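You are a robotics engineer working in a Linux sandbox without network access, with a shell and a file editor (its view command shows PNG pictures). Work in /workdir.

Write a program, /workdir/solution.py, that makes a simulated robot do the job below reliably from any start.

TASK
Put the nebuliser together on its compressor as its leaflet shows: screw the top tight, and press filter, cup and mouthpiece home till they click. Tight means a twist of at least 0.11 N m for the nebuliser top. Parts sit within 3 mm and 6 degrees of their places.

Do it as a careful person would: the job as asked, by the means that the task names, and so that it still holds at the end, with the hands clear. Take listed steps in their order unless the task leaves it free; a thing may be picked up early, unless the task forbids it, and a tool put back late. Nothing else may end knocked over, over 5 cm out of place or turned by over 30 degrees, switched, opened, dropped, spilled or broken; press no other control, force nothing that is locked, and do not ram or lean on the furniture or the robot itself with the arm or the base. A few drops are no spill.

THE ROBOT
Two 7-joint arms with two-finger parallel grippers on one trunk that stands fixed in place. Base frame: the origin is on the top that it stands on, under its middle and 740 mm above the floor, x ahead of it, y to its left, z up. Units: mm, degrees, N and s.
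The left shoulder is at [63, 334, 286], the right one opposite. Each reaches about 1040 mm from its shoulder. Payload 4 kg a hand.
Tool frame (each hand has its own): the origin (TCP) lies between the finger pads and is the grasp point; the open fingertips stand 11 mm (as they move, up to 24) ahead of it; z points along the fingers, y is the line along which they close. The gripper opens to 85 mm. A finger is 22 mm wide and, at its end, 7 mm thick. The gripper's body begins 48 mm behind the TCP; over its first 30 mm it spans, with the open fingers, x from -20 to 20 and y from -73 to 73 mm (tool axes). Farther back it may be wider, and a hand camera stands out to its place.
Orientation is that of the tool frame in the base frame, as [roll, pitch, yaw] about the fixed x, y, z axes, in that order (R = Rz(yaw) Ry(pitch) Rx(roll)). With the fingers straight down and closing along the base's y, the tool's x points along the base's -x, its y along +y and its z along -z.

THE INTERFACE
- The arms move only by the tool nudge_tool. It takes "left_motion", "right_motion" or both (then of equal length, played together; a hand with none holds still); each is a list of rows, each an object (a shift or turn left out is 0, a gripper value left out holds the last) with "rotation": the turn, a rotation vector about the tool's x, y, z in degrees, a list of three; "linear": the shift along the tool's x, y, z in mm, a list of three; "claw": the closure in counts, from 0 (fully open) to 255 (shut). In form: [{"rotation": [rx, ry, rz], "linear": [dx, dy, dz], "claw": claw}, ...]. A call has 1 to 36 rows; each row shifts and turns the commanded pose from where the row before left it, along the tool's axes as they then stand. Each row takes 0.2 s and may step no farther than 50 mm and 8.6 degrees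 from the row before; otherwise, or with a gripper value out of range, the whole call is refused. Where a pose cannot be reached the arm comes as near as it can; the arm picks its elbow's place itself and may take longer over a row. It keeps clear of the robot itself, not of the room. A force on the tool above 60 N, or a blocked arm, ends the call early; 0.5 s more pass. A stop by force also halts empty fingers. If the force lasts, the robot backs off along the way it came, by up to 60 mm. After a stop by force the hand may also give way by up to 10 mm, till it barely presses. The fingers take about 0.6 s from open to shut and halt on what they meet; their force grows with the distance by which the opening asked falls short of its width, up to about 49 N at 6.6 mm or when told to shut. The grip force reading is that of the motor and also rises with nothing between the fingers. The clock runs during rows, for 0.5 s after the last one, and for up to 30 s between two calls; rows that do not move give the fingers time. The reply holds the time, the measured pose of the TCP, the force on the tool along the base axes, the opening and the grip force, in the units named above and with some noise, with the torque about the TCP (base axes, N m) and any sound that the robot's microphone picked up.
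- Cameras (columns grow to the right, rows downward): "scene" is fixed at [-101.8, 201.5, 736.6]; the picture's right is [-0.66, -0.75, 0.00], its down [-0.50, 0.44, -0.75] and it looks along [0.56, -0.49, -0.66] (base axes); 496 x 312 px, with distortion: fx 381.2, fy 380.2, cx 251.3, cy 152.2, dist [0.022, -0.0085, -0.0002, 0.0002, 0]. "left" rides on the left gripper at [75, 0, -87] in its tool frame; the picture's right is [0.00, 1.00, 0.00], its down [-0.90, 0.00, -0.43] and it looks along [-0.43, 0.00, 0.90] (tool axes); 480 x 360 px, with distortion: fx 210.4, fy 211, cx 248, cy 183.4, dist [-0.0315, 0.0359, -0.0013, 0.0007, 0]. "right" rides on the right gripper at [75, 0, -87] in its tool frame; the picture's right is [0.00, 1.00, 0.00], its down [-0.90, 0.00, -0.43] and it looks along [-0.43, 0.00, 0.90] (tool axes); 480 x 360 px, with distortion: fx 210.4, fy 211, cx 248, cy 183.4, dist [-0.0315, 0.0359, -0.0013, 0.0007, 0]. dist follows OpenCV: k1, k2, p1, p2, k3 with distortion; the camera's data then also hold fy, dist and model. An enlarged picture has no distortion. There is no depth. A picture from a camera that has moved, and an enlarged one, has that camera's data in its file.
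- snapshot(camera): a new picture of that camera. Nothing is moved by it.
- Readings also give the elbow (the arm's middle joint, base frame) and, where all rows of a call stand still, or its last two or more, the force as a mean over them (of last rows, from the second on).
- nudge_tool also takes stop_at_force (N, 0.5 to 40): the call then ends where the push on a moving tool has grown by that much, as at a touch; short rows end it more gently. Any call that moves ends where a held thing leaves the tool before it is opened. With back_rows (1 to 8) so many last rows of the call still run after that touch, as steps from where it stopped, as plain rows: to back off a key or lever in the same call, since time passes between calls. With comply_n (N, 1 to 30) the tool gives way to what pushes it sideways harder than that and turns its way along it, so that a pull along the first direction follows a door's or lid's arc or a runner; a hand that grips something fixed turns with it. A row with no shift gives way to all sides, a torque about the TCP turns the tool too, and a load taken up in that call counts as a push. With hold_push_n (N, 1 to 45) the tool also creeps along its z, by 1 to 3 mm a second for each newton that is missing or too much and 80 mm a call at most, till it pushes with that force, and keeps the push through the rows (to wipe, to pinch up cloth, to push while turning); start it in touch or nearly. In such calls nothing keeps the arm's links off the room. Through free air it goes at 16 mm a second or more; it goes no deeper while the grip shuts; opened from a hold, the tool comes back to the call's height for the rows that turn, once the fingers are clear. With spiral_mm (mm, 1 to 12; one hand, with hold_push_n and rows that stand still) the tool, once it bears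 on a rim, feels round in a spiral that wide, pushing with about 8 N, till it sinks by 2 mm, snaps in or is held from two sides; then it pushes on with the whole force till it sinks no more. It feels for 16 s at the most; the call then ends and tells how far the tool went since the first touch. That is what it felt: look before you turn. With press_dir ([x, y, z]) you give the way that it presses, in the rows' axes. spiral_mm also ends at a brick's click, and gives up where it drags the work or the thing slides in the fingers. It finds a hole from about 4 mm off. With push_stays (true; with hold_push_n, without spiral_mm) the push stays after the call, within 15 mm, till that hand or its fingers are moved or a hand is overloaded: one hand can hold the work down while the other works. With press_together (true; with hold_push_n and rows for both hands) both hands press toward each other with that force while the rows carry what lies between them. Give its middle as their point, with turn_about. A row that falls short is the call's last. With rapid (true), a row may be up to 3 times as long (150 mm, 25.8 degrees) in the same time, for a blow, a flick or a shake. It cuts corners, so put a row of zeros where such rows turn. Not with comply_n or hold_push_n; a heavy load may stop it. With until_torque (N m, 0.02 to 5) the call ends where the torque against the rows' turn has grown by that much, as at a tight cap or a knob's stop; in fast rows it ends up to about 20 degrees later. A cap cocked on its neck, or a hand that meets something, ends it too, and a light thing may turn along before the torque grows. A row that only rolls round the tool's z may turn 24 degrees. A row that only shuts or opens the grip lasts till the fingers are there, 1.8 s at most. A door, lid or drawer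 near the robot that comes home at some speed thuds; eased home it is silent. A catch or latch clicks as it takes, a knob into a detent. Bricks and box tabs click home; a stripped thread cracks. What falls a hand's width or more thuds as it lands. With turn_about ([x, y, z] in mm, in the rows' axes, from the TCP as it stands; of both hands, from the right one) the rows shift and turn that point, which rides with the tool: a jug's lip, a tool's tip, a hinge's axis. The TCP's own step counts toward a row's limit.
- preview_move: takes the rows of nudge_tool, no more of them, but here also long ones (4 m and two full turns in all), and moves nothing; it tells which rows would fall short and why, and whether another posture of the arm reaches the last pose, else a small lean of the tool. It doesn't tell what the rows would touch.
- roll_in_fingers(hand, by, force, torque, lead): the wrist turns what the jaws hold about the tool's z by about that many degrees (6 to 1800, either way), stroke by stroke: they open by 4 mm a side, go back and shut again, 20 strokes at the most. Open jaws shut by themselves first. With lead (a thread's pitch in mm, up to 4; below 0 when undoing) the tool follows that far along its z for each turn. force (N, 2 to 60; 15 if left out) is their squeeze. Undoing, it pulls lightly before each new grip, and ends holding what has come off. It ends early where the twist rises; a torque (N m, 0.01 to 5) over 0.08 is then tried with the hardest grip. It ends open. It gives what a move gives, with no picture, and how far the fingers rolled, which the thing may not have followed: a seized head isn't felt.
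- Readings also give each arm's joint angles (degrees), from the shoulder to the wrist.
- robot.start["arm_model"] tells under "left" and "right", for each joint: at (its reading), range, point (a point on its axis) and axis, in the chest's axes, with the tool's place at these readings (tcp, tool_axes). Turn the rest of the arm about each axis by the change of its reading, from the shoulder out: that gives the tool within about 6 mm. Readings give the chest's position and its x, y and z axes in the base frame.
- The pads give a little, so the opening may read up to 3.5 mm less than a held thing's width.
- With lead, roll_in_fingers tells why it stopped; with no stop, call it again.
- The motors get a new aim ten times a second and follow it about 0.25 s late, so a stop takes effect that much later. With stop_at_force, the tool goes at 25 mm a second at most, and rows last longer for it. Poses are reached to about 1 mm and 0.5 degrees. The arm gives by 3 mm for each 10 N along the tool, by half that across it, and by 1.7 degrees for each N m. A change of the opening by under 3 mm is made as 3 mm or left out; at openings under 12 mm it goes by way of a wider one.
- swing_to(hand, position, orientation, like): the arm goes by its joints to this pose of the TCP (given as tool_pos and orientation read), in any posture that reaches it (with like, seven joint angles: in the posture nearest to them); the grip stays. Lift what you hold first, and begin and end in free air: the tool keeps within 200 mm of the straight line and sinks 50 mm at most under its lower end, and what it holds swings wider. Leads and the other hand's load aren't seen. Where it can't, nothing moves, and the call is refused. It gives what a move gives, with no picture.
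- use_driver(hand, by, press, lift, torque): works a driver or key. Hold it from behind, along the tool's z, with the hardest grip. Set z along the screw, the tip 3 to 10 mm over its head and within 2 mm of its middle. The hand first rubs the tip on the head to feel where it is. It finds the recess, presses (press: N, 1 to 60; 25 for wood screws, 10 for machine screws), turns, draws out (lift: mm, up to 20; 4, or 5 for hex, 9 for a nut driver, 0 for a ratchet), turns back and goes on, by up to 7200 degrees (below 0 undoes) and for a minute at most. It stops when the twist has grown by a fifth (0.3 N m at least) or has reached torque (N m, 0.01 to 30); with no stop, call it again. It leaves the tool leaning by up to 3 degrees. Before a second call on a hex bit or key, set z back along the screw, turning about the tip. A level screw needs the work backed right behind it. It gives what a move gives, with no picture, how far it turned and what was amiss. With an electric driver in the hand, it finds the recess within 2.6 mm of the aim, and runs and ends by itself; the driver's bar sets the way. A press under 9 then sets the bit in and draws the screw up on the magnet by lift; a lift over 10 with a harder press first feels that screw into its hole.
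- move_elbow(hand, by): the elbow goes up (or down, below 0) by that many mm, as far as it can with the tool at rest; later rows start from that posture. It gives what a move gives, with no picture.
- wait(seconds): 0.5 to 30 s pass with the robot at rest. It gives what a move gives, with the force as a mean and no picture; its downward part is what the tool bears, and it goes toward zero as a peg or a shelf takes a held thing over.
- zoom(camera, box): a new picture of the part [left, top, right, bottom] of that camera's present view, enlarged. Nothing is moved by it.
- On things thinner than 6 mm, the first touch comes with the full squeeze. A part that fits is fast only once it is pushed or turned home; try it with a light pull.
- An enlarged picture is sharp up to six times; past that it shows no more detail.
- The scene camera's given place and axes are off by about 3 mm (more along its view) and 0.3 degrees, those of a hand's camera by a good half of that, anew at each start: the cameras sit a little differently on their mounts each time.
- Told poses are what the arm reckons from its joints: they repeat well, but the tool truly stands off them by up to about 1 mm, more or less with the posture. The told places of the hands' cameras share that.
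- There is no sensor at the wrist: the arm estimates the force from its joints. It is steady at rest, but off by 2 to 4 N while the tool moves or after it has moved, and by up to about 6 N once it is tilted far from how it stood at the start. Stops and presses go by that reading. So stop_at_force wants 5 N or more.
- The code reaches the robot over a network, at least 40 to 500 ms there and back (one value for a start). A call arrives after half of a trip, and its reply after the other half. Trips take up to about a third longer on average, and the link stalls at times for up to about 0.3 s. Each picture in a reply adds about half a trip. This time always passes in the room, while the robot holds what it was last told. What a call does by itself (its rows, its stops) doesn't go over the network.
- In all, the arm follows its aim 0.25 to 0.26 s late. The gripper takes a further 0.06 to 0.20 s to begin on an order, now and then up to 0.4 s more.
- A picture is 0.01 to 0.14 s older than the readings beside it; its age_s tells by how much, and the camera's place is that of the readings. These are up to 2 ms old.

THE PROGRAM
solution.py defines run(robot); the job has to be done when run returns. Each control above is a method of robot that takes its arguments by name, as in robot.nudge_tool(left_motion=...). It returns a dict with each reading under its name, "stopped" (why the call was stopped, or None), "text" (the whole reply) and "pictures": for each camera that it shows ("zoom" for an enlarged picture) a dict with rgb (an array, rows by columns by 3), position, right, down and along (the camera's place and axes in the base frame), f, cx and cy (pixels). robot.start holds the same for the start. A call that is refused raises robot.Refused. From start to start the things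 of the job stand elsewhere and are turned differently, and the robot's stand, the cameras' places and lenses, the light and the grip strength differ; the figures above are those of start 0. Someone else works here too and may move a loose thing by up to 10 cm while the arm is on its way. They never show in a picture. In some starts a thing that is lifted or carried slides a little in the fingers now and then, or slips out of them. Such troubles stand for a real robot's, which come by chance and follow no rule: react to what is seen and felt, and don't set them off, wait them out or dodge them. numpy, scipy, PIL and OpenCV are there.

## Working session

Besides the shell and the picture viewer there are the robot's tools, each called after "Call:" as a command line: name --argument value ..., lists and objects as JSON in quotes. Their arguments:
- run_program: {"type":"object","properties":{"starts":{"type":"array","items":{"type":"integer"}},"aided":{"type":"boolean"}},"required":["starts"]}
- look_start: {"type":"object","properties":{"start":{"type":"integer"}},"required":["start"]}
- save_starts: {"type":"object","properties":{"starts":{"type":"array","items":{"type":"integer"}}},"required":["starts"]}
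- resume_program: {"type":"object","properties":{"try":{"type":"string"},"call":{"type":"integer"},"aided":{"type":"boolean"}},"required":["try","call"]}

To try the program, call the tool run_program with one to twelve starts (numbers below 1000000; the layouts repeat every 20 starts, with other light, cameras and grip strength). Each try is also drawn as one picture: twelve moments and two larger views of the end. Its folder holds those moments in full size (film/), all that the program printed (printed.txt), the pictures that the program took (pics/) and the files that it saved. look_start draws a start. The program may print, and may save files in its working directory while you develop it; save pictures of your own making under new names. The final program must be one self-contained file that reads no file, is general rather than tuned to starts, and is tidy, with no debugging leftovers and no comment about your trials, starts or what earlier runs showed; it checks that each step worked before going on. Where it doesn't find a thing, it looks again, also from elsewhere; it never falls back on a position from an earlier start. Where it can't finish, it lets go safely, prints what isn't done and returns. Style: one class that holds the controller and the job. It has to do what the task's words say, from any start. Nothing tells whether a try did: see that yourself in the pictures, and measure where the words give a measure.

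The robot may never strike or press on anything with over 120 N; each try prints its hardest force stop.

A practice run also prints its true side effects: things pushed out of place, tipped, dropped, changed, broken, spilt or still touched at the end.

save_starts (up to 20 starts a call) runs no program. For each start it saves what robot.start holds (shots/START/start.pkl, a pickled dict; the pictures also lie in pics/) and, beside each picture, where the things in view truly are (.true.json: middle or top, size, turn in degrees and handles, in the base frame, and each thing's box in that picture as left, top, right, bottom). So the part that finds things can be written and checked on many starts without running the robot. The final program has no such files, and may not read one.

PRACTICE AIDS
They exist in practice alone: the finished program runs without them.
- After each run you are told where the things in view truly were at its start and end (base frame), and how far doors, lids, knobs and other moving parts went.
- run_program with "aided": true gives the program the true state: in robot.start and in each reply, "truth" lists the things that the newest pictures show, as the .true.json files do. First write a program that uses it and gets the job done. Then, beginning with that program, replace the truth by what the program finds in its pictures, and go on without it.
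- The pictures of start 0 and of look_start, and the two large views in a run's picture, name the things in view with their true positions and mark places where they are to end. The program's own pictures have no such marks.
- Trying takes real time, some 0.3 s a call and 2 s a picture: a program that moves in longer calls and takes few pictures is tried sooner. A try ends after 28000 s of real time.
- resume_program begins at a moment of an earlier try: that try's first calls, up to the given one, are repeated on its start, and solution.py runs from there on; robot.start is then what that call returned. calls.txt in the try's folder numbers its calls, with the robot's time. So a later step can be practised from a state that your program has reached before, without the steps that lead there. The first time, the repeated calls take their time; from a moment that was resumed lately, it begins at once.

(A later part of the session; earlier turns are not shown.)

```bash
cd /workdir && cat src/b_ctl.py src/c_see.py
```

```text
class NebuliserJob:
    """One arm does the work while the other waits aside. A step that fails raises RuntimeError."""

    def __init__(self, robot):
        self.robot = robot
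        self.reading = dict(robot.start)
        self.random = np.random.default_rng(0)
        self.hand, self.idle_hand = "right", "left"
        self.aim = self.refuge = self.tool()
        self.camera_error = np.eye(4)
        self.calibrated = False
        self.arms = {hand: self.measure_arm(hand) for hand in PARKS}
        foot = shift(self.arms["right"]["shoulder"][:2], 0)
        self.fixtures = [solid(pose, *size) for pose, size in SURROUNDINGS]
        self.fixtures += [solid(foot, 52, 700), solid(foot @ up(270), 75, 80)]
        self.clutter = []
        self.places = {}
        self.mounted = {}
        self.done = []
        self.held = None
        self.hold = None
        self.clicked = False
        self.screwed = 0.0
        self.tries = 0

    # ------------------------------------------------------------------ the arm

    def order(self, control, **arguments):
        try:
            reply = getattr(self.robot, control)(**arguments)
        except self.robot.Refused as refusal:
            raise RuntimeError(f"{control} was refused: {refusal}") from refusal
        self.reading.update(reply)
        self.clicked |= any(sound in reply["text"].partition("heard:")[2] for sound in ("snap", "click"))
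        return reply

    def sense(self, quantity):
        return np.array(self.reading[f"{self.hand}_{quantity}"])

    def width(self):
        return float(self.sense("width"))

    def tool(self, hand=None):
        hand = hand or self.hand
        pose = shift(self.reading[f"{hand}_tool_pos"])
        pose[:3, :3] = Rotation.from_euler("xyz", self.reading[f"{hand}_orientation"], degrees=True).as_matrix()
        return pose

    def chain(self, joints, hand=None):
        """How each link is moved from the arm model's posture, and last the pose of the tool."""
        model = self.robot.start["arm_model"][hand or self.hand]
        links = [shift(self.robot.start["chest position"])]
        for angle, start, point, axis in zip(joints, model["at"], np.array(model["point"]), model["axis"]):
            joint = turn(axis, angle - start)
            joint[:3, 3] = point - joint[:3, :3] @ point
            links.append(links[-1] @ joint)
        tool = shift(model["tcp"])
        tool[:3, :3] = np.transpose(model["tool_axes"])
        return links[1:] + [links[-1] @ tool]

    def measure_arm(self, hand):
        """Link lengths and senses of the joints, taken from the arm standing straight up, and its camera."""
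        model = self.robot.start["arm_model"][hand]
        *links, tool = self.chain(np.zeros(7), hand)
        points = np.array([apply(link, point) for link, point in zip(links, model["point"])])
        senses = [np.sign((link[:3, :3] @ axis).sum()) for link, axis in zip(links, model["axis"])]
        lens = self.develop(self.robot.start["pictures"][hand])
        return {"shoulder": np.r_[points[0, :2], points[1, 2]], "lengths": np.diff([*points[1::2, 2], tool[2, 3]]),
                "senses": np.array(senses), "flange": tool[:3, :3], "range": np.array(model["range"]),
                "lens": lens, "mount": inverse(self.tool(hand)) @ lens["pose"]}

    def joints(self, pose, hand=None):
        """Joint angles for a tool pose with the elbow up, or None if it isn't well within reach."""
        arm = self.arms[hand or self.hand]
        upper, fore, wrist = arm["lengths"]
        reach = pose[:3, 3] - wrist * pose[:3, 2] - arm["shoulder"]
        cosine = (reach @ reach - upper ** 2 - fore ** 2) / (2 * upper * fore)
        if abs(cosine) > 0.95:
            return None
        elbow = np.degrees(np.arccos(cosine))
        shoulder = angle_between(unit(reach), Z) - bearing((upper + fore * cosine, fore * np.sqrt(1 - cosine ** 2)))
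        rest = (turn(Z, bearing(reach)) @ turn(Y, shoulder + elbow))[:3, :3].T @ pose[:3, :3] @ arm["flange"].T
        joints = arm["senses"] * (bearing(reach), shoulder, 0, elbow, bearing(rest[:, 2]),
                                  angle_between(rest[:, 2], Z), bearing(rest[2] * (-1, 1, 1)))
        within = (joints > arm["range"][:, 0] + 3).all() and (joints < arm["range"][:, 1] - 3).all()
        return joints if within and abs(joints[5]) > 10 and abs(joints[0]) < 125 else None

    def facing(self, point, hand=None):
        """The heading of a hand over this point with its wrist in the middle of its range."""
        return bearing(self.arms[hand or self.hand]["shoulder"] - point)

    def reaches(self, point, hand):
        return self.joints(shift(point) @ hand_down(self.facing(point, hand)), hand) is not None

    def swing(self, goal, hand=None):
        """Go through free air by the joints, in legs over which none of them turns far."""
        hand = hand or self.hand
        start, end = np.array(self.reading[f"{hand}_joint angles"]), self.joints(goal, hand)
        postures = np.linspace(start, end, int(np.abs(end - start).max() / 140) + 2)[1:]
        for posture, pose in zip(postures, [self.chain(posture, hand)[-1] for posture in postures[:-1]] + [goal]):
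            angles = Rotation.from_matrix(pose[:3, :3]).as_euler("xyz", degrees=True)
            reply = self.order("swing_to", hand=hand, position=pose[:3, 3].tolist(), orientation=angles.tolist(),
                               like=posture.tolist())
            if hand == self.hand:
                self.aim = self.refuge = self.tool() if reply["stopped"] else pose
            if reply["stopped"]:
                self.check_grip()
                raise RuntimeError(f"the {hand} arm was stopped on its way")

    def glide(self, pose, stride=20.0, twist=8.0, settle=1, **options):
        """Move the tool along a straight line, by so many mm and degrees a row; tells if it was stopped."""
        motion = inverse(self.aim) @ pose
        spin = rotation_vector(motion)
        count = int(np.clip(np.ceil(max(length(motion[:3, 3]) / stride, length(spin) / twist)), 1, 36 - settle))
        rows = [{"linear": (turn(spin, -index / count) @ motion[:, 3] / count)[:3].tolist(),
                 "rotation": (spin / count).tolist()} for index in range(count)]
        reply = self.nudge(rows + [{}] * settle, **options)
        self.aim = self.tool() if reply["stopped"] or "out of reach" in reply["text"] else pose
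        return bool(reply["stopped"])

    def nudge(self, rows, **options):
        return self.order("nudge_tool", **{f"{self.hand}_motion": rows}, **options)

    def approach(self, pose):
        if self.glide(pose, settle=2, stop_at_force=10):
            self.check_grip()
            raise RuntimeError("the hand met something on its way")

    def jaws(self, width):
        self.nudge([{"claw": round(np.interp(width, (0, 24.8, 38.9, 52.2, 64.8, 85), (255, 180, 140, 100, 60, 0)))}])

    def gripping(self):
        return self.width() > 5 and self.sense("gripper_force") > 8

    def check_grip(self):
        if self.held and not self.gripping():
            name, self.held = self.held, None
            raise RuntimeError(f"the {name} has slipped out of the hand")

    # ------------------------------------------------------------------ seeing

    def picture(self, point=None, span=None):
        """A picture of the hand's camera: the whole view, or this many mm around a point."""
        arm, tool = self.arms[self.hand], self.tool()
        size = arm["lens"]["size"]
        middle, half = size / 2, size / 2
        if point is not None:
            camera = dict(arm["lens"], pose=tool @ arm["mount"])
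            depth = max(apply(inverse(camera["pose"]), point)[2], 20)
            half = half * np.clip(span * camera["f"] / depth / size[1], 1 / MAX_ZOOM, 1)
            middle = np.clip(project(camera, point), half, size - half)
        box = np.clip(np.r_[middle - half, middle + half], 0, np.r_[size, size])
        picture = self.develop(self.order("zoom", camera=self.hand, box=box.tolist())["pictures"]["zoom"])
        picture["hand"] = [apply(tool, piece) for piece in hand_blocks(self.width())]
        picture["load"] = self.pieces(self.held, tool @ self.hold) if self.held else []
        return picture

    def develop(self, raw):
        pose = shift(raw["position"])
        pose[:3, :3] = Rotation.from_matrix(np.c_[raw["right"], raw["down"], raw["along"]]).as_matrix()
        rgb = np.ascontiguousarray(raw["rgb"], np.uint8)
        tone = cv2.GaussianBlur(np.log(rgb + np.float32(25)), (0, 0), 1.1)
        grain = max(float(np.median(length(tone[:, 2:] - tone[:, :-2]))) / 2, 0.002)
        return {"pose": pose @ self.camera_error, "f": raw["f"], "centre": np.array([raw["cx"], raw["cy"]]),
                "size": np.array(rgb.shape[1::-1], float), "rgb": rgb, "tone": tone, "grain": grain}

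    def layers(self, name):
        """A thing's convex pieces, front layer first; the compressor includes what is mounted on it."""
        if name != "compressor":
            return [SHAPES[name][PARTS[name]["sunk"] if name in self.mounted else 0:]]
        mounted = [apply(seat, piece) for part, seat in self.mounted.items() for piece in SHAPES[part]]
        return [SHAPES[name] + mounted, [HOUSING]]

    def pieces(self, name, pose):
        return [apply(pose, piece) for layer in self.layers(name) for piece in layer]

    def solids(self, name):
        return [bounding_solid(self.places[name], piece) for layer in self.layers(name) for piece in layer]

    def screens(self, picture, name, pose):
        """What may hide the thing: the hand, what it holds, and whatever the line of sight from it draws near."""
        if name == self.held:
            return picture["hand"]
        screens, eye = picture["hand"] + picture["load"], picture["pose"][:3, 3]
        middle = apply(pose, MIDDLE[name])
        start, onward = (np.r_[middle + step * unit(eye - middle), 0][None] for step in (0, 10))
        for other in self.places.keys() - {name}:
            for piece, bounds in zip(self.pieces(other, self.places[other]), self.solids(other)):
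                ahead = (piece.mean(0) - eye) @ picture["pose"][:3, 2] > 30
                if ahead and clearance(onward, [bounds]) < clearance(start, [bounds]):
                    screens.append(piece)
        return screens

    def edge_equations(self, name, pose, picture, screens, reach):
        """Weighted rows that tie small motions of the thing and of the camera to the edges found."""
        points, pixels, normals, share = outline(picture, self.layers(name), pose, screens)
        if len(points) < 15:
            return np.zeros((0, 12)), np.zeros(0), 0.0
        misses, found = nearest_edges(picture, pixels, normals, reach)
        axes, eye = picture["pose"][:3, :3], picture["pose"][:3, 3]
        local = (points - eye) @ axes
        pull = np.c_[normals, -(normals * local[:, :2]).sum(1) / local[:, 2]] @ axes.T * picture["f"] / local[:, 2:]
        rows = np.c_[pull, np.radians(np.cross(points - apply(pose, MIDDLE[name]), pull)),
                     -pull @ axes, -np.radians(np.cross(points - eye, pull)) @ axes]
        weights = found / np.hypot(1, misses / (reach / 3)) / (reach / 2)
        quality = np.mean(found * np.exp(-(misses / 2) ** 2)) * min(1, share / (0.2 if name == "compressor" else 0.6))
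        return rows * weights[:, None], misses * weights, quality

    def refine(self, name, pose, views, freedom, calibrate=False):
        """Fit a pose to (picture, screens) views; gives the pose, its quality and the camera's error."""
        prior = np.diag([0] * 6 + ([0.3] * 3 + [30.0] * 3 if calibrate else [1e9] * 6))
        prior[:6, :6] = np.linalg.inv(freedom)
        if name in PARTS and not PARTS[name]["period"]:
            prior[3:6, 3:6] += 1e4 * np.outer(pose[:3, 2], pose[:3, 2])
        total, error = np.zeros(12), np.eye(4)
        for reach in (24, 18, 14) * calibrate + (12, 9, 6, 5, 4, 3, 3, 3):
            rows, misses, qualities = zip(*(
                self.edge_equations(name, pose, dict(picture, pose=picture["pose"] @ error), screens, reach)
                for picture, screens in views))
            rows, misses = np.vstack(rows), np.hstack(misses)
            step = np.linalg.solve(rows.T @ rows + prior, rows.T @ misses - prior @ total)
            total += step
            middle = apply(pose, MIDDLE[name])
            pose = shift(middle + step[:3]) @ turn(step[3:6]) @ shift(-middle) @ pose
            error = shift(total[6:9]) @ turn(total[9:])
        return pose, min(qualities), error

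    def match(self, name, guesses, picture, reach, freedom=None):
        """Slide each guessed pose over the picture by up to reach mm and refine the likeliest.

        Without a freedom of its own the thing is taken to rest on the table. Gives (pose, quality).
        """
        screens = self.screens(picture, name, guesses[0])
        depth = apply(inverse(picture["pose"]) @ guesses[0], MIDDLE[name])[2]
        cells = int(np.clip(reach * picture["f"] / max(depth, 20) / 3, 1, 60))
        if "edges" not in picture:
            picture["edges"] = edge_maps(picture)
        maps = [np.pad(evidence, cells + 1) for evidence in picture["edges"]]
        ranked = []
        for guess in guesses:
            _, pixels, normals, _ = outline(picture, self.layers(name), guess, screens, 7)
            if len(pixels) < 10:
                continue
            directions = np.round(bearing(normals.T) / 22.5).astype(int) % 8
            votes = sum(maps[direction][v:v + 2 * cells + 1, u:u + 2 * cells + 1]
                        for direction, (u, v) in zip(directions, np.round(pixels / 3).astype(int) + 1))
            peaks = np.argwhere((votes == cv2.dilate(votes, np.ones((3, 3)))) & (votes > 0.7 * votes.max()))
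            ranked += [(votes[v, u] / (len(pixels) + 10), guess, 3.0 * (np.array([u, v]) - cells)) for v, u in peaks]
        fits = [(guesses[0], 0.0)]
        for _, guess, slide in sorted(ranked, key=lambda entry: -entry[0])[:4]:
            middle = apply(guess, MIDDLE[name])
            offset, spread = picture["pose"][:3, :2] @ slide * depth / picture["f"], freedom
            if freedom is None:
                level = sight(picture, project(picture, middle) + slide, middle[2]) - middle
                offset = level if length(level) < 3 * length(offset) else offset * (1, 1, 0)
                spread = leeway(np.eye(4), (10, 10, 0.1 if self.calibrated else 1), (0.02, 0.02, 15),
                                guess[:3, 2], 10 * (name == "cup"))
            fits.append(self.refine(name, shift(offset) @ guess, [(picture, screens)], spread)[:2])
        return max(fits, key=lambda fit: fit[1])

    def spots(self, picture, name):
        """Places just over the table or the deck where the picture shows the thing's colour, likeliest first."""
        likeness, known = tint(picture, name), picture["hand"] + picture["load"]
        for other, place in self.places.items():
            known += [apply(place, piece) for piece in self.layers(other)[0]]
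        for piece in known:
            hull = cv2.convexHull(np.clip(project(picture, piece), -2000, 2000).astype(np.int32))
            cv2.polylines(cv2.fillConvexPoly(likeness, hull, 0), [hull], True, 0, 5)
        compressor = self.places.get("compressor")
        if compressor is not None:
            hull = cv2.convexHull(np.clip(project(picture, apply(compressor, HOUSING)), -2000, 2000).astype(np.int32))
            cv2.polylines(likeness, [hull], True, 0, 9)
        likeness = cv2.GaussianBlur(likeness, (0, 0), 6 if name in ("cup", "mouthpiece") else 3)
        rows, columns = np.nonzero((likeness == cv2.dilate(likeness, np.ones((15, 15)))) & (likeness > 0.025))
        spots = []
        for pixel in np.c_[columns, rows][np.argsort(-likeness[rows, columns])]:
            spot = sight(picture, pixel, SWITCH[2] if name == "compressor" else SPOT_HEIGHT)
            above = sight(picture, pixel, DECK + SPOT_HEIGHT)
            if compressor is not None and (np.abs(apply(inverse(compressor), above)) < HOUSING.max(0))[:2].all():
                spot = above
            on_table = all(low < value < high for value, (low, high) in zip(spot, TABLE))
            if on_table and clearance(np.r_[spot, 0][None], self.fixtures) > 10:
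                spots.append(spot)
        return spots

    def identify(self, name, spot):
        """Look closely at a spot and try every way in which the thing could lie there."""
        if name == "compressor":
            guesses = [shift(spot) @ turn(Z, yaw) @ inverse(shift(SWITCH)) for yaw in range(0, 360, 5)]
            return self.match(name, guesses, self.picture(spot, 270), 10)
        picture, place, fits = self.picture(spot, 120), spot - SPOT_HEIGHT * Z, []
        for tilt, spin in RESTS[name]:
            period = 360 if tilt % 180 else PARTS[name]["period"]
            guesses = [resting(name, place, heading, tilt, spin) for heading in range(0, period or 1, 6)]
            pose, quality = self.match(name, guesses, picture, 28)
            fits.append((pose, quality - 0.08 * (tilt != RESTS[name][0][0])))
        return max(fits, key=lambda fit: fit[1])

    def search(self, name, spots):
        for spot in spots:
            pose, quality = self.identify(name, spot)
            if quality > GOOD_FIT:
                self.places[name] = pose
                return

    def confirm(self, name, reach=8):
        """Measure a thing anew where it was last seen; forget its place if it isn't there."""
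        place = grounded(name, self.places.pop(name))
        picture = self.picture(apply(place, MIDDLE[name]), 190 if name == "compressor" else 95)
        guesses = [place @ turn(Z, spin) for spin in ((0, -20, 20) if name == "cup" else (0,))]
        pose, quality = max((self.match(name, [guess], picture, reach) for guess in guesses), key=lambda fit: fit[1])
        if quality > (FAIR_FIT if min(gap(name, pose, guess) for guess in guesses) < 4 else GOOD_FIT):
            self.places[name] = pose
        return name in self.places

    def locate(self, name, reach=8):
        if not self.confirm(name, reach):
            raise RuntimeError(f"the {name} is no longer where it was")
        return self.places[name]

    def find_leaflet(self, picture):
        """The leaflet's stand as an obstacle, from the long straight edge where it meets the table."""
        xs, ys = np.arange(370.0, 590.0, 1.5), np.arange(-520.0, 150.0, 5.0)
        lines = []
        for slant in np.arange(-12, 12.1, 0.5):
            frame = shift(0, -180, 0) @ turn(Z, slant) @ shift(0, 180, 0)
            grid = np.stack(np.broadcast_arrays(xs[:, None], ys, 0.0), -1)
            grey = sample(picture["tone"], project(picture, apply(frame, grid))).mean(2)
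            rise = cv2.blur(np.clip(grey[4:] - grey[:-4], -0.06, 0.06), (84, 1), borderType=cv2.BORDER_CONSTANT)
            lines += [(row.max(), x, frame @ shift(x, ys[row.argmax()], 0)) for row, x in zip(rise, xs[2:])]
        strongest = max(line[0] for line in lines)
        nearest = min(x for strength, x, _ in lines if strength > 0.75 * strongest)
        foot = max((line for line in lines if line[1] < nearest + 8), key=lambda line: line[0])[2]
        return solid(foot @ turn(Y, 28) @ shift(97, 0, 100), 100, 235, 205)
```

```bash
cd /workdir && cat src/d_plan.py
```

```text
    # ------------------------------------------------------------------ planning

    def obstacles(self, ignored=None):
        return sum((self.solids(name) for name in self.places if name != ignored), self.fixtures + self.clutter)

    def room(self, tools, width, solids, load=()):
        """How near the hand and its load (points in the tool frame) come to the solids, and to the table."""
        spheres = np.vstack([hand_spheres(width), *(np.r_[point, 0] for point in load)])
        spheres = np.vstack([np.c_[apply(tool, spheres[:, :3]), spheres[:, 3]] for tool in tools])
        return clearance(spheres, solids), (spheres[:, 2] - spheres[:, 3]).min()

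    def route(self, goal):
        """Poses through which the arm can swing to the goal untouched, as low as there is room."""
        start, solids = self.tool(), self.obstacles()
        load = np.vstack(self.pieces(self.held, self.hold))[::5] if self.held else ()
        margin = min(15, *self.room([start, goal], self.width(), solids, load)) - 2
        detours = []
        for height in (0, 120, 170, 230, 300) if "compressor" in self.places else (260, 200):
            ends = [up(height - pose[2, 3]) @ pose for pose in (start, goal) if pose[2, 3] < height - 15]
            detours += [[end] for end in ends] + [ends]
        detours += [detour[:cut] + [LOOKOUTS[0]] + detour[cut:] for detour in detours for cut in (0, 1)]
        for detour in detours:
            postures = [self.sense("joint angles")] + [self.joints(pose) for pose in detour + [goal]]
            if all(posture is not None for posture in postures):
                steps = np.vstack([np.linspace(a, b, int(np.abs(b - a).max() / 3) + 3)
                                   for a, b in itertools.pairwise(postures)])
                if min(self.room([self.chain(step)[-1] for step in steps], self.width(), solids, load)) > margin:
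                    return detour + [goal]
        raise RuntimeError("there is no free way for the arm")

    def travel(self, goal):
        for pose in self.route(goal):
            self.swing(pose)

    def effort(self, tool, width, solids, rise=LIFT):
        """How awkward it is to work at this pose, with room behind it and over it; infinite if it can't be done."""
        tools = [tool, tool @ up(-HOVER), up(rise) @ tool]
        postures = [self.joints(pose) for pose in tools]
        if any(posture is None for posture in postures) or np.ptp(postures, axis=0).max() > 45:
            return np.inf
        free, floor = self.room(tools + [(tool + pose) / 2 for pose in tools[1:]], width + JAW_PLAY, solids)
        if free < 3 or floor < 1.2:
            return np.inf
        extreme = np.abs(postures).max(0)
        strain = np.maximum(extreme - (90, 90, 0, 136, 110, 105, 130), 0).sum()
        lean = angle_between(tool[:3, 2], -Z)
        return 60 / min(free, 25) + lean ** 2 / 200 + 30 * abs(tool[2, 1]) + strain / 3 + extreme[6] / 40

    def whim(self):
        """A random cost that grows with the tries on a part, so that a fruitless choice isn't repeated for ever."""
        return 4 * max(self.tries - 3, 0) * self.random.random()

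    def grasps(self, name, place, steepest=180):
        """The ways to take a part that lies so, with the hand so far off its axis at most: (effort, tool, width)."""
        pitches = [pitch for pitch in (*range(-180, 180, 10), -135, -45, 45, 135) if abs(pitch) <= steepest]
        ways = [(shift(point) @ hand_down(spin, pitch) @ up(depth - fingertip(width)), width,
                 8 * (-70 < pitch < 0) + 8 * rank)
                for rank, (point, width, depth, spins) in enumerate(PARTS[name]["grips"])
                for spin, pitch in itertools.product(spins or range(0, 360, 15), pitches)]
        if abs(place[2, 2]) < 0.2 and steepest >= 90:
            width = tallness(name)
            ways += [(up(width / 2) @ turn(Z, spin) @ turn(X, side) @ up(9 - fingertip(width)), width, 20)
                     for spin, side in itertools.product(range(0, 360, 10), (-90, 90))]
        frame, floor, solids, grasps = levelled(name, place), lowest(name, place), self.obstacles(name), []
        for grasp, width, dislike in ways:
            tool = frame @ grasp
            if tool[2, 2] < -0.55 and abs(tool[2, 1]) < 0.3:
                tool = up(max(floor + 2.5 - lowest_fingertip(tool, width), 0)) @ tool
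                grasps.append((self.effort(tool, width, solids) + dislike, tool, width))
        return sorted((grasp for grasp in grasps if np.isfinite(grasp[0])), key=lambda grasp: grasp[0])

    def best_seat(self, name, hold, width):
        """(effort, pose on the compressor) of the handiest among a part's equally good seats, if held so."""
        part, view = PARTS[name], unit(self.arms[self.hand]["mount"][:3, 3] - apply(hold, MIDDLE[name]))
        if angle_between(hold[:3, 2], -Z) > 32 or angle_between(hold[:3, 2], view) < 20:
            return np.inf, None
        solids, seats = self.obstacles(name), []
        for yaw in range(0, 360, part["period"] or 15):
            seat = part["seat"] @ turn(Z, yaw)
            tool = self.places["compressor"] @ seat @ inverse(hold)
            seats.append((self.effort(up(3) @ tool, width, solids, part["entry"] + LIFT), seat))
        return min(seats, key=lambda seat: seat[0])

    def best_grasp(self, name):
        """The easiest grasp, counting in whether the part has to be laid down again: (tool, width) or None."""
        def cost(grasp):
            effort, tool, width = grasp
            hold = inverse(tool) @ self.places[name]
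            beyond = angle_between(hold[:3, 2], -Z) - np.array([51, 131])
            detour = 120 + np.where(beyond > PARTS[name]["rock"], 60, np.maximum(beyond, 0)).sum()
            onward = min(self.best_seat(name, hold, width)[0], detour)
            return effort + onward + self.whim()

        grasps = self.grasps(name, self.places[name])
        return min(grasps, key=cost)[1:] if grasps else None

    def free_spots(self):
        """Places on the table with room around them and in easy reach, best first."""
        solids, shoulder, hand = self.obstacles(), self.arms["right"]["shoulder"], self.tool()[:3, 3]

        def merit(spot):
            free = clearance(np.array([[*spot, 10, 0], [*spot, 100, 20]]), solids)
            reach = sum(self.reaches(np.r_[spot, 30], arm) for arm in self.arms)
            return min(free, 90) + min(length(spot - shoulder[:2]) - 275, 0) + 10 * reach - length(spot - hand[:2]) / 25

        spots = []
        for spot in sorted(np.mgrid[140:461:20, -340:-19:20].reshape(2, -1).T, key=merit, reverse=True):
            if all(length(spot - other) > 55 for other in spots) and clearance(np.array([[*spot, 10, 0]]), solids) > 45:
                spots.append(spot)
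        return [np.r_[spot, 0] for spot in spots[:5]]

    def releases(self):
        """The attitudes in which the held part can be let go on the table, as (tilt of its rest, pose), best first."""
        name, grasp, rock = self.held, inverse(self.hold), PARTS[self.held]["rock"]
        ranked = [(np.inf, 180, hand_down(0) @ self.hold)]
        for (tilt, spin), tip in itertools.product(RESTS[name], (0, -rock, rock)):
            rolls = [0] if PARTS[name]["period"] == 360 else range(0, 360, 3)
            tools = [resting(name, np.zeros(3), 0, tilt, spin + roll) @ grasp @ turn(Y, tip) for roll in rolls]
            strains = [angle_between(tool[:3, 2], -Z) ** 2 / 200 + 60 * abs(tool[2, 1]) for tool in tools]
            if min(strains) < 30:
                ranked.append((min(strains) + tilt / 2 + 0.8 * abs(tip), tilt, tools[np.argmin(strains)] @ self.hold))
        for _, tilt, pose in sorted(ranked, key=lambda entry: entry[0]):
            floor, tips = lowest(name, pose), lowest_fingertip(pose @ grasp, self.width()) - 1
            if tips > floor - 3 or tilt == 180:
                yield tilt, shift(-apply(pose, MIDDLE[name])[:2], -min(floor, tips)) @ pose

    def stopover(self):
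        """A pose on the table in which the held part can be left, as near to upright as the hand allows."""
        solids, spots = self.obstacles(), self.free_spots()
        for tilt, release in self.releases():
            choices = []
            for (rank, spot), heading in itertools.product(enumerate(spots), range(0, 360, 30)):
                place = shift(spot) @ turn(Z, heading) @ release
                effort = self.effort(up(3) @ place @ inverse(self.hold), self.width(), solids)
                if np.isfinite(effort):
                    onward = self.grasps(self.held, place, max(tilt - 39, 1))
                    choices.append((effort + (onward[0][0] if onward else 80) + 2 * rank + self.whim(), place))
            if choices:
                return min(choices, key=lambda choice: choice[0])[1]
        raise RuntimeError(f"there is no room to lay the {self.held} down")
```

```bash
cd /workdir && cat src/e_job.py
```

```text
    # ------------------------------------------------------------------ handling

    def change_hands(self):
        self.travel(LOOKOUTS[0])
        self.swing(PARKS[self.hand])
        self.hand, self.idle_hand = self.idle_hand, self.hand
        self.camera_error, self.calibrated = np.eye(4), False
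        self.swing(LOOKOUTS[0])

    def missing(self):
        names = sorted(SHAPES, key=lambda name: name in ("cup", "mouthpiece"))
        return [name for name in names if name not in (*self.places, *self.mounted, self.held)]

    def survey(self):
        """Look the table over, from more places if need be, until everything is found."""
        overview = None
        for lookout in LOOKOUTS:
            if self.joints(lookout) is None or (overview and not self.missing()):
                continue
            self.travel(lookout)
            picture = self.picture()
            overview = overview or picture
            for name, place in list(self.places.items()):
                if outline(picture, self.layers(name), place, self.screens(picture, name, place))[3] > 0.7:
                    self.confirm(name, 12)
            for name in self.missing():
                self.search(name, self.spots(picture, name)[:6])
        self.clutter = [solid(shift(spot[:2], 0), 26, 13) for spot in self.spots(overview, "clutter")]
        if "compressor" not in self.places:
            raise RuntimeError("the compressor is nowhere to be seen")

    def calibrate(self):
        """Find how the hand's camera sits on its mount from three views of the compressor."""
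        place, views = grounded("compressor", self.places["compressor"]), []
        middle = apply(place, MIDDLE["compressor"])
        for aside, height in ((-85, 200), (85, 200), (0, 290)):
            height += 40 * ("cup" in self.mounted)
            self.travel(shift(middle[:2], height) @ hand_down(self.facing(middle) + aside) @ shift(-20, 0, 0))
            self.order("wait", seconds=0.5)
            picture = self.picture(middle, 170)
            views.append((picture, self.screens(picture, "compressor", place)))
        freedom = leeway(np.eye(4), (10, 10, 0.01), (0.01, 0.01, 5))
        pose, quality, error = self.refine("compressor", place, views, freedom, calibrate=True)
        if quality < FAIR_FIT:
            raise RuntimeError("the views of the compressor don't agree")
        self.places["compressor"], self.camera_error, self.calibrated = pose, error, True

    def check_hold(self):
        """Make sure that the part is still between the fingers, and see whether it has slid."""
        self.check_grip()
        name, tool = self.held, self.tool()
        expected = tool @ self.hold
        picture = self.picture(apply(expected, MIDDLE[name]), 95)
        pinch = tool @ up(fingertip(self.width()) - 8)
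        guesses = [pinch @ turn(Y, tip) @ inverse(pinch) @ expected for tip in sorted(range(-40, 41, 5), key=abs)]
        freedom = leeway(tool, (2, 0.3, 2), (0.3, 1.5, 0.3), expected[:3, 2], 8)
        fits = [self.refine(name, expected, [(picture, picture["hand"])], freedom / 400)[:2],
                self.match(name, [expected], picture, 8, freedom), self.match(name, guesses, picture, 15, freedom)]
        pose, quality = max(fits, key=lambda fit: fit[1] - 0.08 * np.log1p(gap(name, fit[0], expected)))
        if quality > FAIR_FIT:
            self.hold = inverse(tool) @ pose

    def pick(self, name, tool, width):
        grasp = inverse(levelled(name, self.places[name])) @ tool

        def target(place):
            """The grasp on the part as it now lies; a standing cup is taken by two facets, so that it won't turn."""
            held_by = inverse(place) @ levelled(name, place) @ grasp
            askew = bearing(held_by[:3, 1]) % CUP_FACET - CUP_FACET / 2
            return place @ turn(Z, -askew if name == "cup" and place[2, 2] > 0.99 else 0) @ held_by

        self.jaws(width + JAW_PLAY)
        self.travel(tool @ up(-HOVER))
        for back, reach in ((HOVER / 2, 12), (0, 5)):
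            self.approach(target(self.locate(name, reach)) @ up(-back))
        place = self.locate(name, 3)
        self.jaws(width - 9)
        if not self.gripping() or abs(self.width() - width) > 5:
            raise RuntimeError(f"the fingers didn't get the {name}")
        place = self.places.pop(name) if self.confirm(name, 4) else place
        self.held, self.hold = name, inverse(self.tool()) @ place
        if self.glide(up(LIFT) @ self.aim, stop_at_force=10) and self.gripping():
            self.held = None
            raise RuntimeError(f"the {name} is stuck")
        self.check_hold()

    def let_go(self):
        self.jaws(self.width() + JAW_PLAY)
        self.held = None
        self.glide(self.aim @ up(-HOVER))
        self.refuge = self.aim

    def lay_down(self):
        name, place = self.held, self.stopover()
        self.travel(up(LIFT) @ place @ inverse(self.hold))
        self.check_hold()
        self.approach(up(8) @ place @ inverse(self.hold))
        self.glide(up(-4) @ place @ inverse(self.hold), stride=1.5, stop_at_force=6)
        self.let_go()
        self.search(name, [np.r_[apply(place, MIDDLE[name])[:2], SPOT_HEIGHT]])

    # ------------------------------------------------------------------ assembling

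    def insert(self, seat):
        """Set the held part into its place, as far as it goes without force."""
        name, part = self.held, PARTS[self.held]

        def above(height):
            return up(height) @ self.places["compressor"] @ seat @ inverse(self.hold)

        def stands_out():
            self.locate("compressor")
            self.check_hold()
            return self.tool()[2, 3] - above(0)[2, 3]

        self.travel(above(part["entry"] + LIFT))
        for _ in range(4):
            stands_out()
            goal = above(part["entry"] + 4)
            if gap(name, self.aim @ self.hold, goal @ self.hold) < 0.7:
                break
            self.approach(goal)
        self.glide(above(-5), stride=2, stop_at_force=8)
        if stands_out() > part["play"]:
            self.nudge([{}] * 3, hold_push_n=9, spiral_mm=3, press_dir=(-self.tool()[2, :3]).tolist())
            self.aim = self.tool()
            if stands_out() > part["play"]:
                self.glide(up(LIFT) @ self.aim, stride=6)
                self.lay_down()
                raise RuntimeError(f"the {name} didn't go into its place")
        self.mounted[name] = part["seat"] @ up(self.tool()[2, 3] - above(0)[2, 3])
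        self.let_go()

    def over(self, name, height, width=0.0):
        """The upright pose with the fingertips this high over a part's seat."""
        point = apply(self.places["compressor"] @ PARTS[name]["seat"], (0, 0, height + fingertip(width)))
        return shift(point) @ hand_down(self.facing(point))

    def inspect(self, name):
        """Make sure that a part sits in its place; gives its height over the seat. If askew, it counts as loose."""
        part = PARTS[name]
        self.travel(self.over(name, tallness(name) + HOVER))
        seat = self.locate("compressor") @ part["seat"]
        picture = self.picture(apply(seat, (0, 0, 0.7 * tallness(name))), 100)
        self.mounted[name] = part["seat"]
        spins = range(-36, 37, 6) if part["period"] == 360 else [0]
        freedom = leeway(seat, (0.1, 0.1, 3), (0.05, 0.05, 0.05 + max(spins)))
        pose, quality, _ = max(
            (self.refine(name, seat @ up(height) @ turn(Z, spin), [(picture, picture["hand"])], freedom)
             for height, spin in itertools.product(range(0, part["entry"], 4), spins)), key=lambda fit: fit[1])
        error = inverse(seat) @ pose
        seen = quality > FAIR_FIT and error[2, 3] > -5
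        straight = length(error[:2, 3]) < PLACE_TOLERANCE and length(rotation_vector(error)) < TURN_TOLERANCE
        if seen and straight and error[2, 3] < part["play"]:
            self.mounted[name] = part["seat"] @ up(error[2, 3])
            return error[2, 3]
        if not self.clicked and not self.screwed:
            del self.mounted[name]
            tips = [tip * turn(Z, heading)[:3, 0] for tip in (0, 12, 24) for heading in range(0, 360 if tip else 1, 45)]
            guesses = [seat @ up(part["play"]) @ turn(tip) @ turn(Z, spin)
                       for tip in tips for spin in range(0, part["period"] or 1, 10)]
            askew, quality = self.match(name, guesses, picture, 15, leeway(seat, (3, 3, 3), (3, 3, 8)))
            if seen or quality > GOOD_FIT:
                self.places[name] = pose if seen else askew
        raise RuntimeError(f"the {name} doesn't sit in its place")

    def press(self, name):
        """Push a part home with the fingertips, harder step by step, until it clicks."""
        height, width = self.inspect(name), PARTS[name]["press"]
        home = self.over(name, tallness(name), width)
        self.jaws(width)
        self.approach(up(height + 6) @ home)
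        self.locate("compressor", 3)
        unloaded = self.sense("ft_force")
        for _ in range(18):
            push = self.sense("ft_force") - unloaded
            height = self.tool()[2, 3] - home[2, 3]
            if push[2] > (4 if self.clicked else PRESS_LIMIT) or height < -4:
                break
            self.glide(shift(0.2 * push[:2] * (push[2] > 6), -3) @ self.aim, stride=3, settle=2)
        self.glide(up(height + 5) @ home, stride=8)
        self.glide(up(HOVER) @ home)
        if abs(height) > (PLACE_TOLERANCE if self.clicked else 0.6):
            raise RuntimeError(f"the {name} didn't click home")

    def stroke(self, width):
        """Grip the top and give it a turn of the wrist, in small steps near the thread's end; tells if it is tight.

        It is tight when the twist stays well over the drift of its reading, or takes the compressor along.
        """
        heading, home = self.locate("compressor", 3)[:3, 0], self.over("top", 2, width)
        angle, twist, resisted = -80, 0.0, False

        def pose(ahead, push=2.0):
            left = max(THREAD_TURN - self.screwed - ahead, 0)
            return up(THREAD_LEAD * left / 360 - push) @ home @ turn(Z, angle + ahead)

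        self.glide(pose(0, push=0))
        self.jaws(0)
        if abs(self.width() - width) > 4:
            raise RuntimeError("the fingers didn't get the top")
        self.glide(pose(0))
        while angle < 80:
            free_run = 0 if resisted else min(80 - angle, THREAD_TURN - 45 - self.screwed)
            if free_run > 8:
                resisted = self.glide(pose(free_run), twist=6, until_torque=0.35)
            else:
                self.glide(pose(4), twist=2)
            turned = rotation_vector(inverse(home) @ self.aim)[2].round() - angle
            angle, self.screwed = angle + turned, self.screwed + turned
            last_twist, twist = twist, self.sense("ft_torque")[2]
            last_heading, heading = heading, self.locate("compressor")[:3, 0]
            if min(twist, last_twist) > TIGHT_TWIST or angle_between(heading, last_heading) > 2:
                if free_run <= 8:
                    return True
                resisted = True
        self.glide(pose(0, push=0))
        self.jaws(width + JAW_PLAY)
        return False

    def screw(self):
        width = PARTS["top"]["grips"][0][1]
        height = self.inspect("top")
        self.jaws(width + JAW_PLAY)
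        self.approach(self.over("top", height + 2, width))
        if not any(self.stroke(width) for _ in range(6)):
            raise RuntimeError("the top doesn't get tight")
        self.let_go()

    # ------------------------------------------------------------------ the job

    def advance(self, name):
        """Do the next things that this part needs, as far as they go in one run."""
        if self.hand == "left" and not self.held and self.tries % 5 == 0:
            self.change_hands()
        self.survey()
        if not self.calibrated:
            self.calibrate()
        if not self.held:
            grasp = self.best_grasp(name) if name in self.places else None
            can_swap = not grasp or self.reaches(apply(self.places[name], MIDDLE[name]), self.idle_hand)
            if (name in self.places and not grasp) or (can_swap and self.joints(self.over(name, 5)) is None):
                return self.change_hands()
            if grasp:
                self.pick(name, *grasp)
        if self.held:
            effort, seat = self.best_seat(name, self.hold, self.width())
            if np.isinf(effort):
                return self.lay_down()
            self.insert(seat)
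        if name == "top":
            self.screw()
        if "press" in PARTS[name]:
            self.press(name)
        elif self.inspect(name) > PLACE_TOLERANCE:
            raise RuntimeError(f"the {name} stands too high")
        self.mounted[name] = PARTS[name]["seat"]
        self.done.append(name)

    def back_off(self):
        """Go back to free air; a part that the hand carries stays in it."""
        if self.gripping() and not self.held:
            self.jaws(self.width() + JAW_PLAY)
        self.glide(shift(self.refuge[:3, 3] - self.aim[:3, 3]) @ self.aim)
        self.check_grip()

    def attempt(self, step, *arguments):
        """Try a step; after a setback, say so and get the hand clear."""
        try:
            step(*arguments)
        except RuntimeError as setback:
            print(f"Setback: {setback}.")
            with contextlib.suppress(RuntimeError):
                self.back_off()

    def get_ready(self):
        self.swing(PARKS[self.idle_hand], self.idle_hand)
        self.swing(LOOKOUTS[0])
        self.fixtures.append(self.find_leaflet(self.picture()))

    def run(self):
        self.attempt(self.get_ready)
        for name in PARTS:
            self.tries, self.clicked, self.screwed = 0, False, 0.0
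            while name not in self.done and self.tries < MOST_TRIES:
                self.attempt(self.advance, name)
                self.tries += 1
            if name not in self.done:
                break
        for _ in range(3):
            if self.held:
                self.attempt(self.lay_down)
        self.attempt(self.travel, LOOKOUTS[0])
        undone = [name for name in PARTS if name not in self.done]
        print(f"Not done: {', '.join(undone)}." if undone else "The nebuliser is put together.")
```

```bash
cd /workdir && cat dev/build.sh dev/full.py dev/dbg.py dev/lg.sh dev/sum.sh dev/sub.py dev/off.py; ls runs | tail -12; ls dev
```

```text
#!/bin/bash
# usage: build.sh script [state.pkl]
cd /workdir; cat src/[a-e]_*.py dev/dbg.py > solution.py
[ -n "$2" ] && echo "BLOB='$(base64 -w0 $2)'" >> solution.py || echo "BLOB=None" >> solution.py
cat $1 >> solution.py; python3 -c "import solution"
def run(robot):
    Dbg(robot).run()


import pickle, time, base64, sys, traceback
from PIL import Image, ImageDraw
np.set_printoptions(precision=2, suppress=True, linewidth=170)
def P6(M): return np.r_[M[:3,3],rotation_vector(M)].round(2)
class Dbg(NebuliserJob):
    calls=0
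    def log(s,*a):
        with open('log.txt','a') as f: print(f"[{s.calls} {s.reading['clock']:.0f}s]",*a,file=f)
    def order(s,control,**kw):
        r=NebuliserJob.order(s,control,**kw); s.calls+=1; h=s.hand
        ex=[l[:110] for l in r['text'].split('\n') if not l.startswith(('left_','right_','chest','clock','right joints','left joints'))]
        if control=='zoom':
            s.tr={t['name'].split()[-1]:t for t in r.get('truth',[])}
            s.seen=getattr(s,'seen',{})
            for k,t in s.tr.items():
                if k in SHAPES:
                    if k in s.seen and k!=s.held and length(np.subtract(t['centre'],s.seen[k][0]))>15 and not s.seen[k][2]: s.log('MOVED',k,s.seen[k][:2],t['centre'],t['tilt'])
                    s.seen[k]=(t['centre'],s.calls,k==s.held)
            if 'heard' in r['text']: s.log('zoom',ex)
            return r
        R=s.reading; s.line=' '.join(map(str,[R[h+'_tool_pos'],R[h+'_orientation'],'F',R[h+'_ft_force'],'Tz',R[h+'_ft_torque'][2],'w',R[h+'_width'],R[h+'_gripper_force'],ex or '']))
        s.log(control[:5],''.join(k[:4]+' ' for k in kw if k not in('right_motion','left_motion','position','orientation','like','hand')),s.line); return r
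    def draw(s,name,pose,q,picture,tag):
        im=picture['rgb'].copy()
        for a in outline(picture,s.layers(name),pose,picture['hand'] if tag=='in' else s.screens(picture,name,pose))[1]: cv2.circle(im,(int(round(a[0])),int(round(a[1]))),1,(255,0,0),-1)
        Image.fromarray(im).save(f'm{s.calls:03d}_{name[:4]}_{tag}{q*100:.0f}.jpg',quality=85)
    def match(s,name,guesses,picture,*a,**k):
        pose,q=NebuliserJob.match(s,name,guesses,picture,*a,**k); s.lastpic=picture
        who=sys._getframe(1).f_code.co_name
        if who=='inspect':
            s.report(who,name,pose,q,guesses[0])
        return pose,q
    def picture(s,*a):
        s.lastpic=NebuliserJob.picture(s,*a); s.fits=[]; return s.lastpic
    def refine(s,*a,**k):
        r=NebuliserJob.refine(s,*a,**k); s.fits.append(r); return r
    def report(s,who,name,pose,q,old):
        s.draw(name,pose,q,s.lastpic,who[:2]); t=s.tr.get(name); e=''
        if t:
            c=np.vstack(SHAPES[name]); c=(0,0,46) if name=='compressor' else (c.max(0)+c.min(0))/2
            e=f"err {(apply(pose,c)-t['centre']).round(1)} tilt {angle_between(pose[:3,2],Z):.0f}/{t['tilt']}"
            if t['tilt']<10 and name in('cup','mouthpiece'): e+=f" yaw {(bearing(pose[:3,0])-t['yaw']+15)%30-15:.1f}"
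        s.log('  FIT',who,name[:4],f'q{q:.2f}',(apply(pose,MIDDLE[name])-apply(old,MIDDLE[name])).round(1),rotation_vector(inverse(old)@pose).round(1),e)
    def confirm(s,name,*a):
        old=s.places[name]; r=NebuliserJob.confirm(s,name,*a); p,q,_=max(s.fits+[(old,0,0)],key=lambda f:f[1]); s.report('conf' if r else 'LOST',name,p,q,old); return r
    def check_hold(s):
        old=s.tool()@s.hold; NebuliserJob.check_hold(s); p=s.tool()@s.hold
        s.report('hold',s.held,p,min(s.fits,key=lambda f:gap(s.held,f[0],p))[1],old)
    def inspect(s,name):
        try: return NebuliserJob.inspect(s,name)
        finally:
            if 'compressor' in s.places and s.fits:
                p,q,_=max(s.fits,key=lambda f:f[1]); s.report('insp',name,p,q,s.places['compressor']@PARTS[name]['seat'])
    def identify(s,name,spot,*a):
        pose,q=NebuliserJob.identify(s,name,spot,*a); s.log('  ID',name,f'q{q:.2f}',apply(pose,MIDDLE[name]).round(1),f'tilt {angle_between(pose[:3,2],Z):.0f}')
        if q>0.5: s.draw(name,pose,q,s.lastpic,'id')
        return pose,q
    def truth(s,*names):
        r=s.robot.snapshot(camera='scene'); s.calls+=1
        return [(t['name'].split()[-1],t['centre'],t['yaw'],t['tilt'],t['foot_top_z']) for t in r.get('truth',[]) if t['name'].split()[-1] in names]
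    def save(s,tag=''):
        d={k:v for k,v in s.__dict__.items() if k not in('robot','lastpic','fits')}; d['reading']={k:v for k,v in s.reading.items() if k!='pictures'}
        d['arms']={h:dict(a,lens={k:v for k,v in a['lens'].items() if k not in('rgb','tone')}) for h,a in s.arms.items()}
        d['start0']={k:s.robot.start[k] for k in('arm_model','chest position')}
        pickle.dump(d,open(f'state{s.calls:03d}{tag}.pkl','wb'))
    @classmethod
    def load(c,robot,blob):
        s=c.__new__(c); s.__dict__.update(pickle.loads(base64.b64decode(blob))); s.robot=robot; robot.start.update(s.start0); return s
def _trace(fn):
    base=getattr(NebuliserJob,fn)
    def f(s,*a,**k):
        s.log('>>',fn,*[x for x in a if isinstance(x,str)])
        if fn in('advance','insert','press','screw','lay_down'): s.save()
        t=time.process_time()
        try: r=base(s,*a,**k)
        except RuntimeError as e:
            if fn=='advance': s.log('!!',e); print(f'[{s.calls}]',end=' ')
            raise
        if fn=='calibrate': s.log('CAM',P6(s.camera_error))
        if fn=='stopover': s.log('   ->',r[:3,3].round(),f'tilt {angle_between(r[:3,2],Z):.0f} cpu {time.process_time()-t:.1f}'); print(f'({s.held[:3]})',end=' ')
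        if fn=='best_grasp' and r: s.log('   ->',f'lean {angle_between(r[0][:3,2],-Z):.0f} w {r[1]} cpu {time.process_time()-t:.1f}',s.joints(r[0]).round())
        if fn=='change_hands': print('(hands changed)')
        return r
    setattr(Dbg,fn,f)
for _f in 'advance survey calibrate pick insert press screw lay_down stopover best_grasp change_hands back_off'.split(): _trace(_f)
#!/bin/bash
# lg.sh run from to [width]
awk -v a=$2 -v b=$3 '{n=substr($1,2)+0; if(n>=a&&n<=b)print}' /workdir/runs/$1/log.txt | sed -E 's/stopped in row ([0-9]+) \((right|left) hand\): the force on the tool changed.*/STOP\1/; s/, / /g; s/  +/ /g; s/\[ /[/g; s/ [0-9]+s\]/]/' | cut -c1-${4:-150}
#!/bin/bash
# sum.sh run : one line of key figures per start
for d in /workdir/runs/$1_start*; do echo -n "$(basename $d | cut -d_ -f2): insp "; grep "FIT insp" $d/log.txt | sed -E 's/  +/ /g; s/\[ /[/g; s/ \]/]/g; s/.*insp (.)... q0?([0-9.]+) \[[^ ]* [^ ]* ([^]]*)\].*/\1\2\/\3/' | tr '\n' ' '; echo -n " spir $(grep -c spir $d/log.txt) snapF $(grep -B1 snap $d/log.txt | grep -v snap | grep -oE '[0-9.]+\] Tz' | tr -d ']Tz' | tr -d '\n') Tz "; awk '/>> screw/{f=1} />> advance mouth/{f=0} f' $d/log.txt | grep -E "nudge.* w 4[345]" | tail -3 | grep -oE "Tz [-0-9.]+" | tr -d 'Tz\n'; echo " minq $(grep -E 'FIT (conf|hold)' $d/log.txt | awk '{print $6,$4,$5}' | sort | head -2 | tr '\n' ' ')"; done
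A,B,C,D,E_=('/workdir/src/'+n for n in('a_head.py','b_ctl.py','c_see.py','d_plan.py','e_job.py'))
def sub(f,a,b):
    s=open(f).read(); assert s.count(a)==1,(f,a,s.count(a)); open(f,'w').write(s.replace(a,b))
def between(f,a,b,new):
    s=open(f).read(); i=s.index(a); k=s.index(b,i) if b else len(s); open(f,'w').write(s[:i]+new+s[k:])
"""offline harness: builds a job from a saved start with the true places"""
import sys,pickle,json,glob,os,subprocess,numpy as np
os.chdir('/workdir')
code=''.join(open(f).read() for f in sorted(glob.glob('src/[a-e]_*.py')))
open('/tmp/lib_neb.py','w').write(code); sys.path.insert(0,'/tmp')
from lib_neb import *
np.set_printoptions(precision=1,suppress=True,linewidth=170)
class R: pass
def job(n):
    r=R(); r.start=pickle.load(open(f'shots/{n}/start.pkl','rb')); j=NebuliserJob(r); return j
def load(path):
    j=NebuliserJob.__new__(NebuliserJob); j.__dict__.update(pickle.load(open(path,'rb'))); return j
def truth(n):
    T={}
    for f in glob.glob(f'shots/{n}/pics/*.true.json'):
        for t in json.load(open(f))['things']: T[t['name']]=t
    return T
025_start2
025_start3
025_start32
025_start8
026_start1
026_start10
026_start2
026_start4
026_start5
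026_start6
026_start7
026_start9
base.py
build.sh
dbg.py
e1.py
e2.py
e3.py
e4.py
e5.py
e6.py
fc.py
ff.py
fm.py
full.py
geo.py
kin.py
lg.sh
mo.py
mont.py
off.py
shape.py
show.py
sub.py
sum.sh
th.py
th2.py
th3.py
tplan.py
tsee.py
vm.py
x1.py
x2.py
x3.py
x4.py
x5.py
xc.py
```

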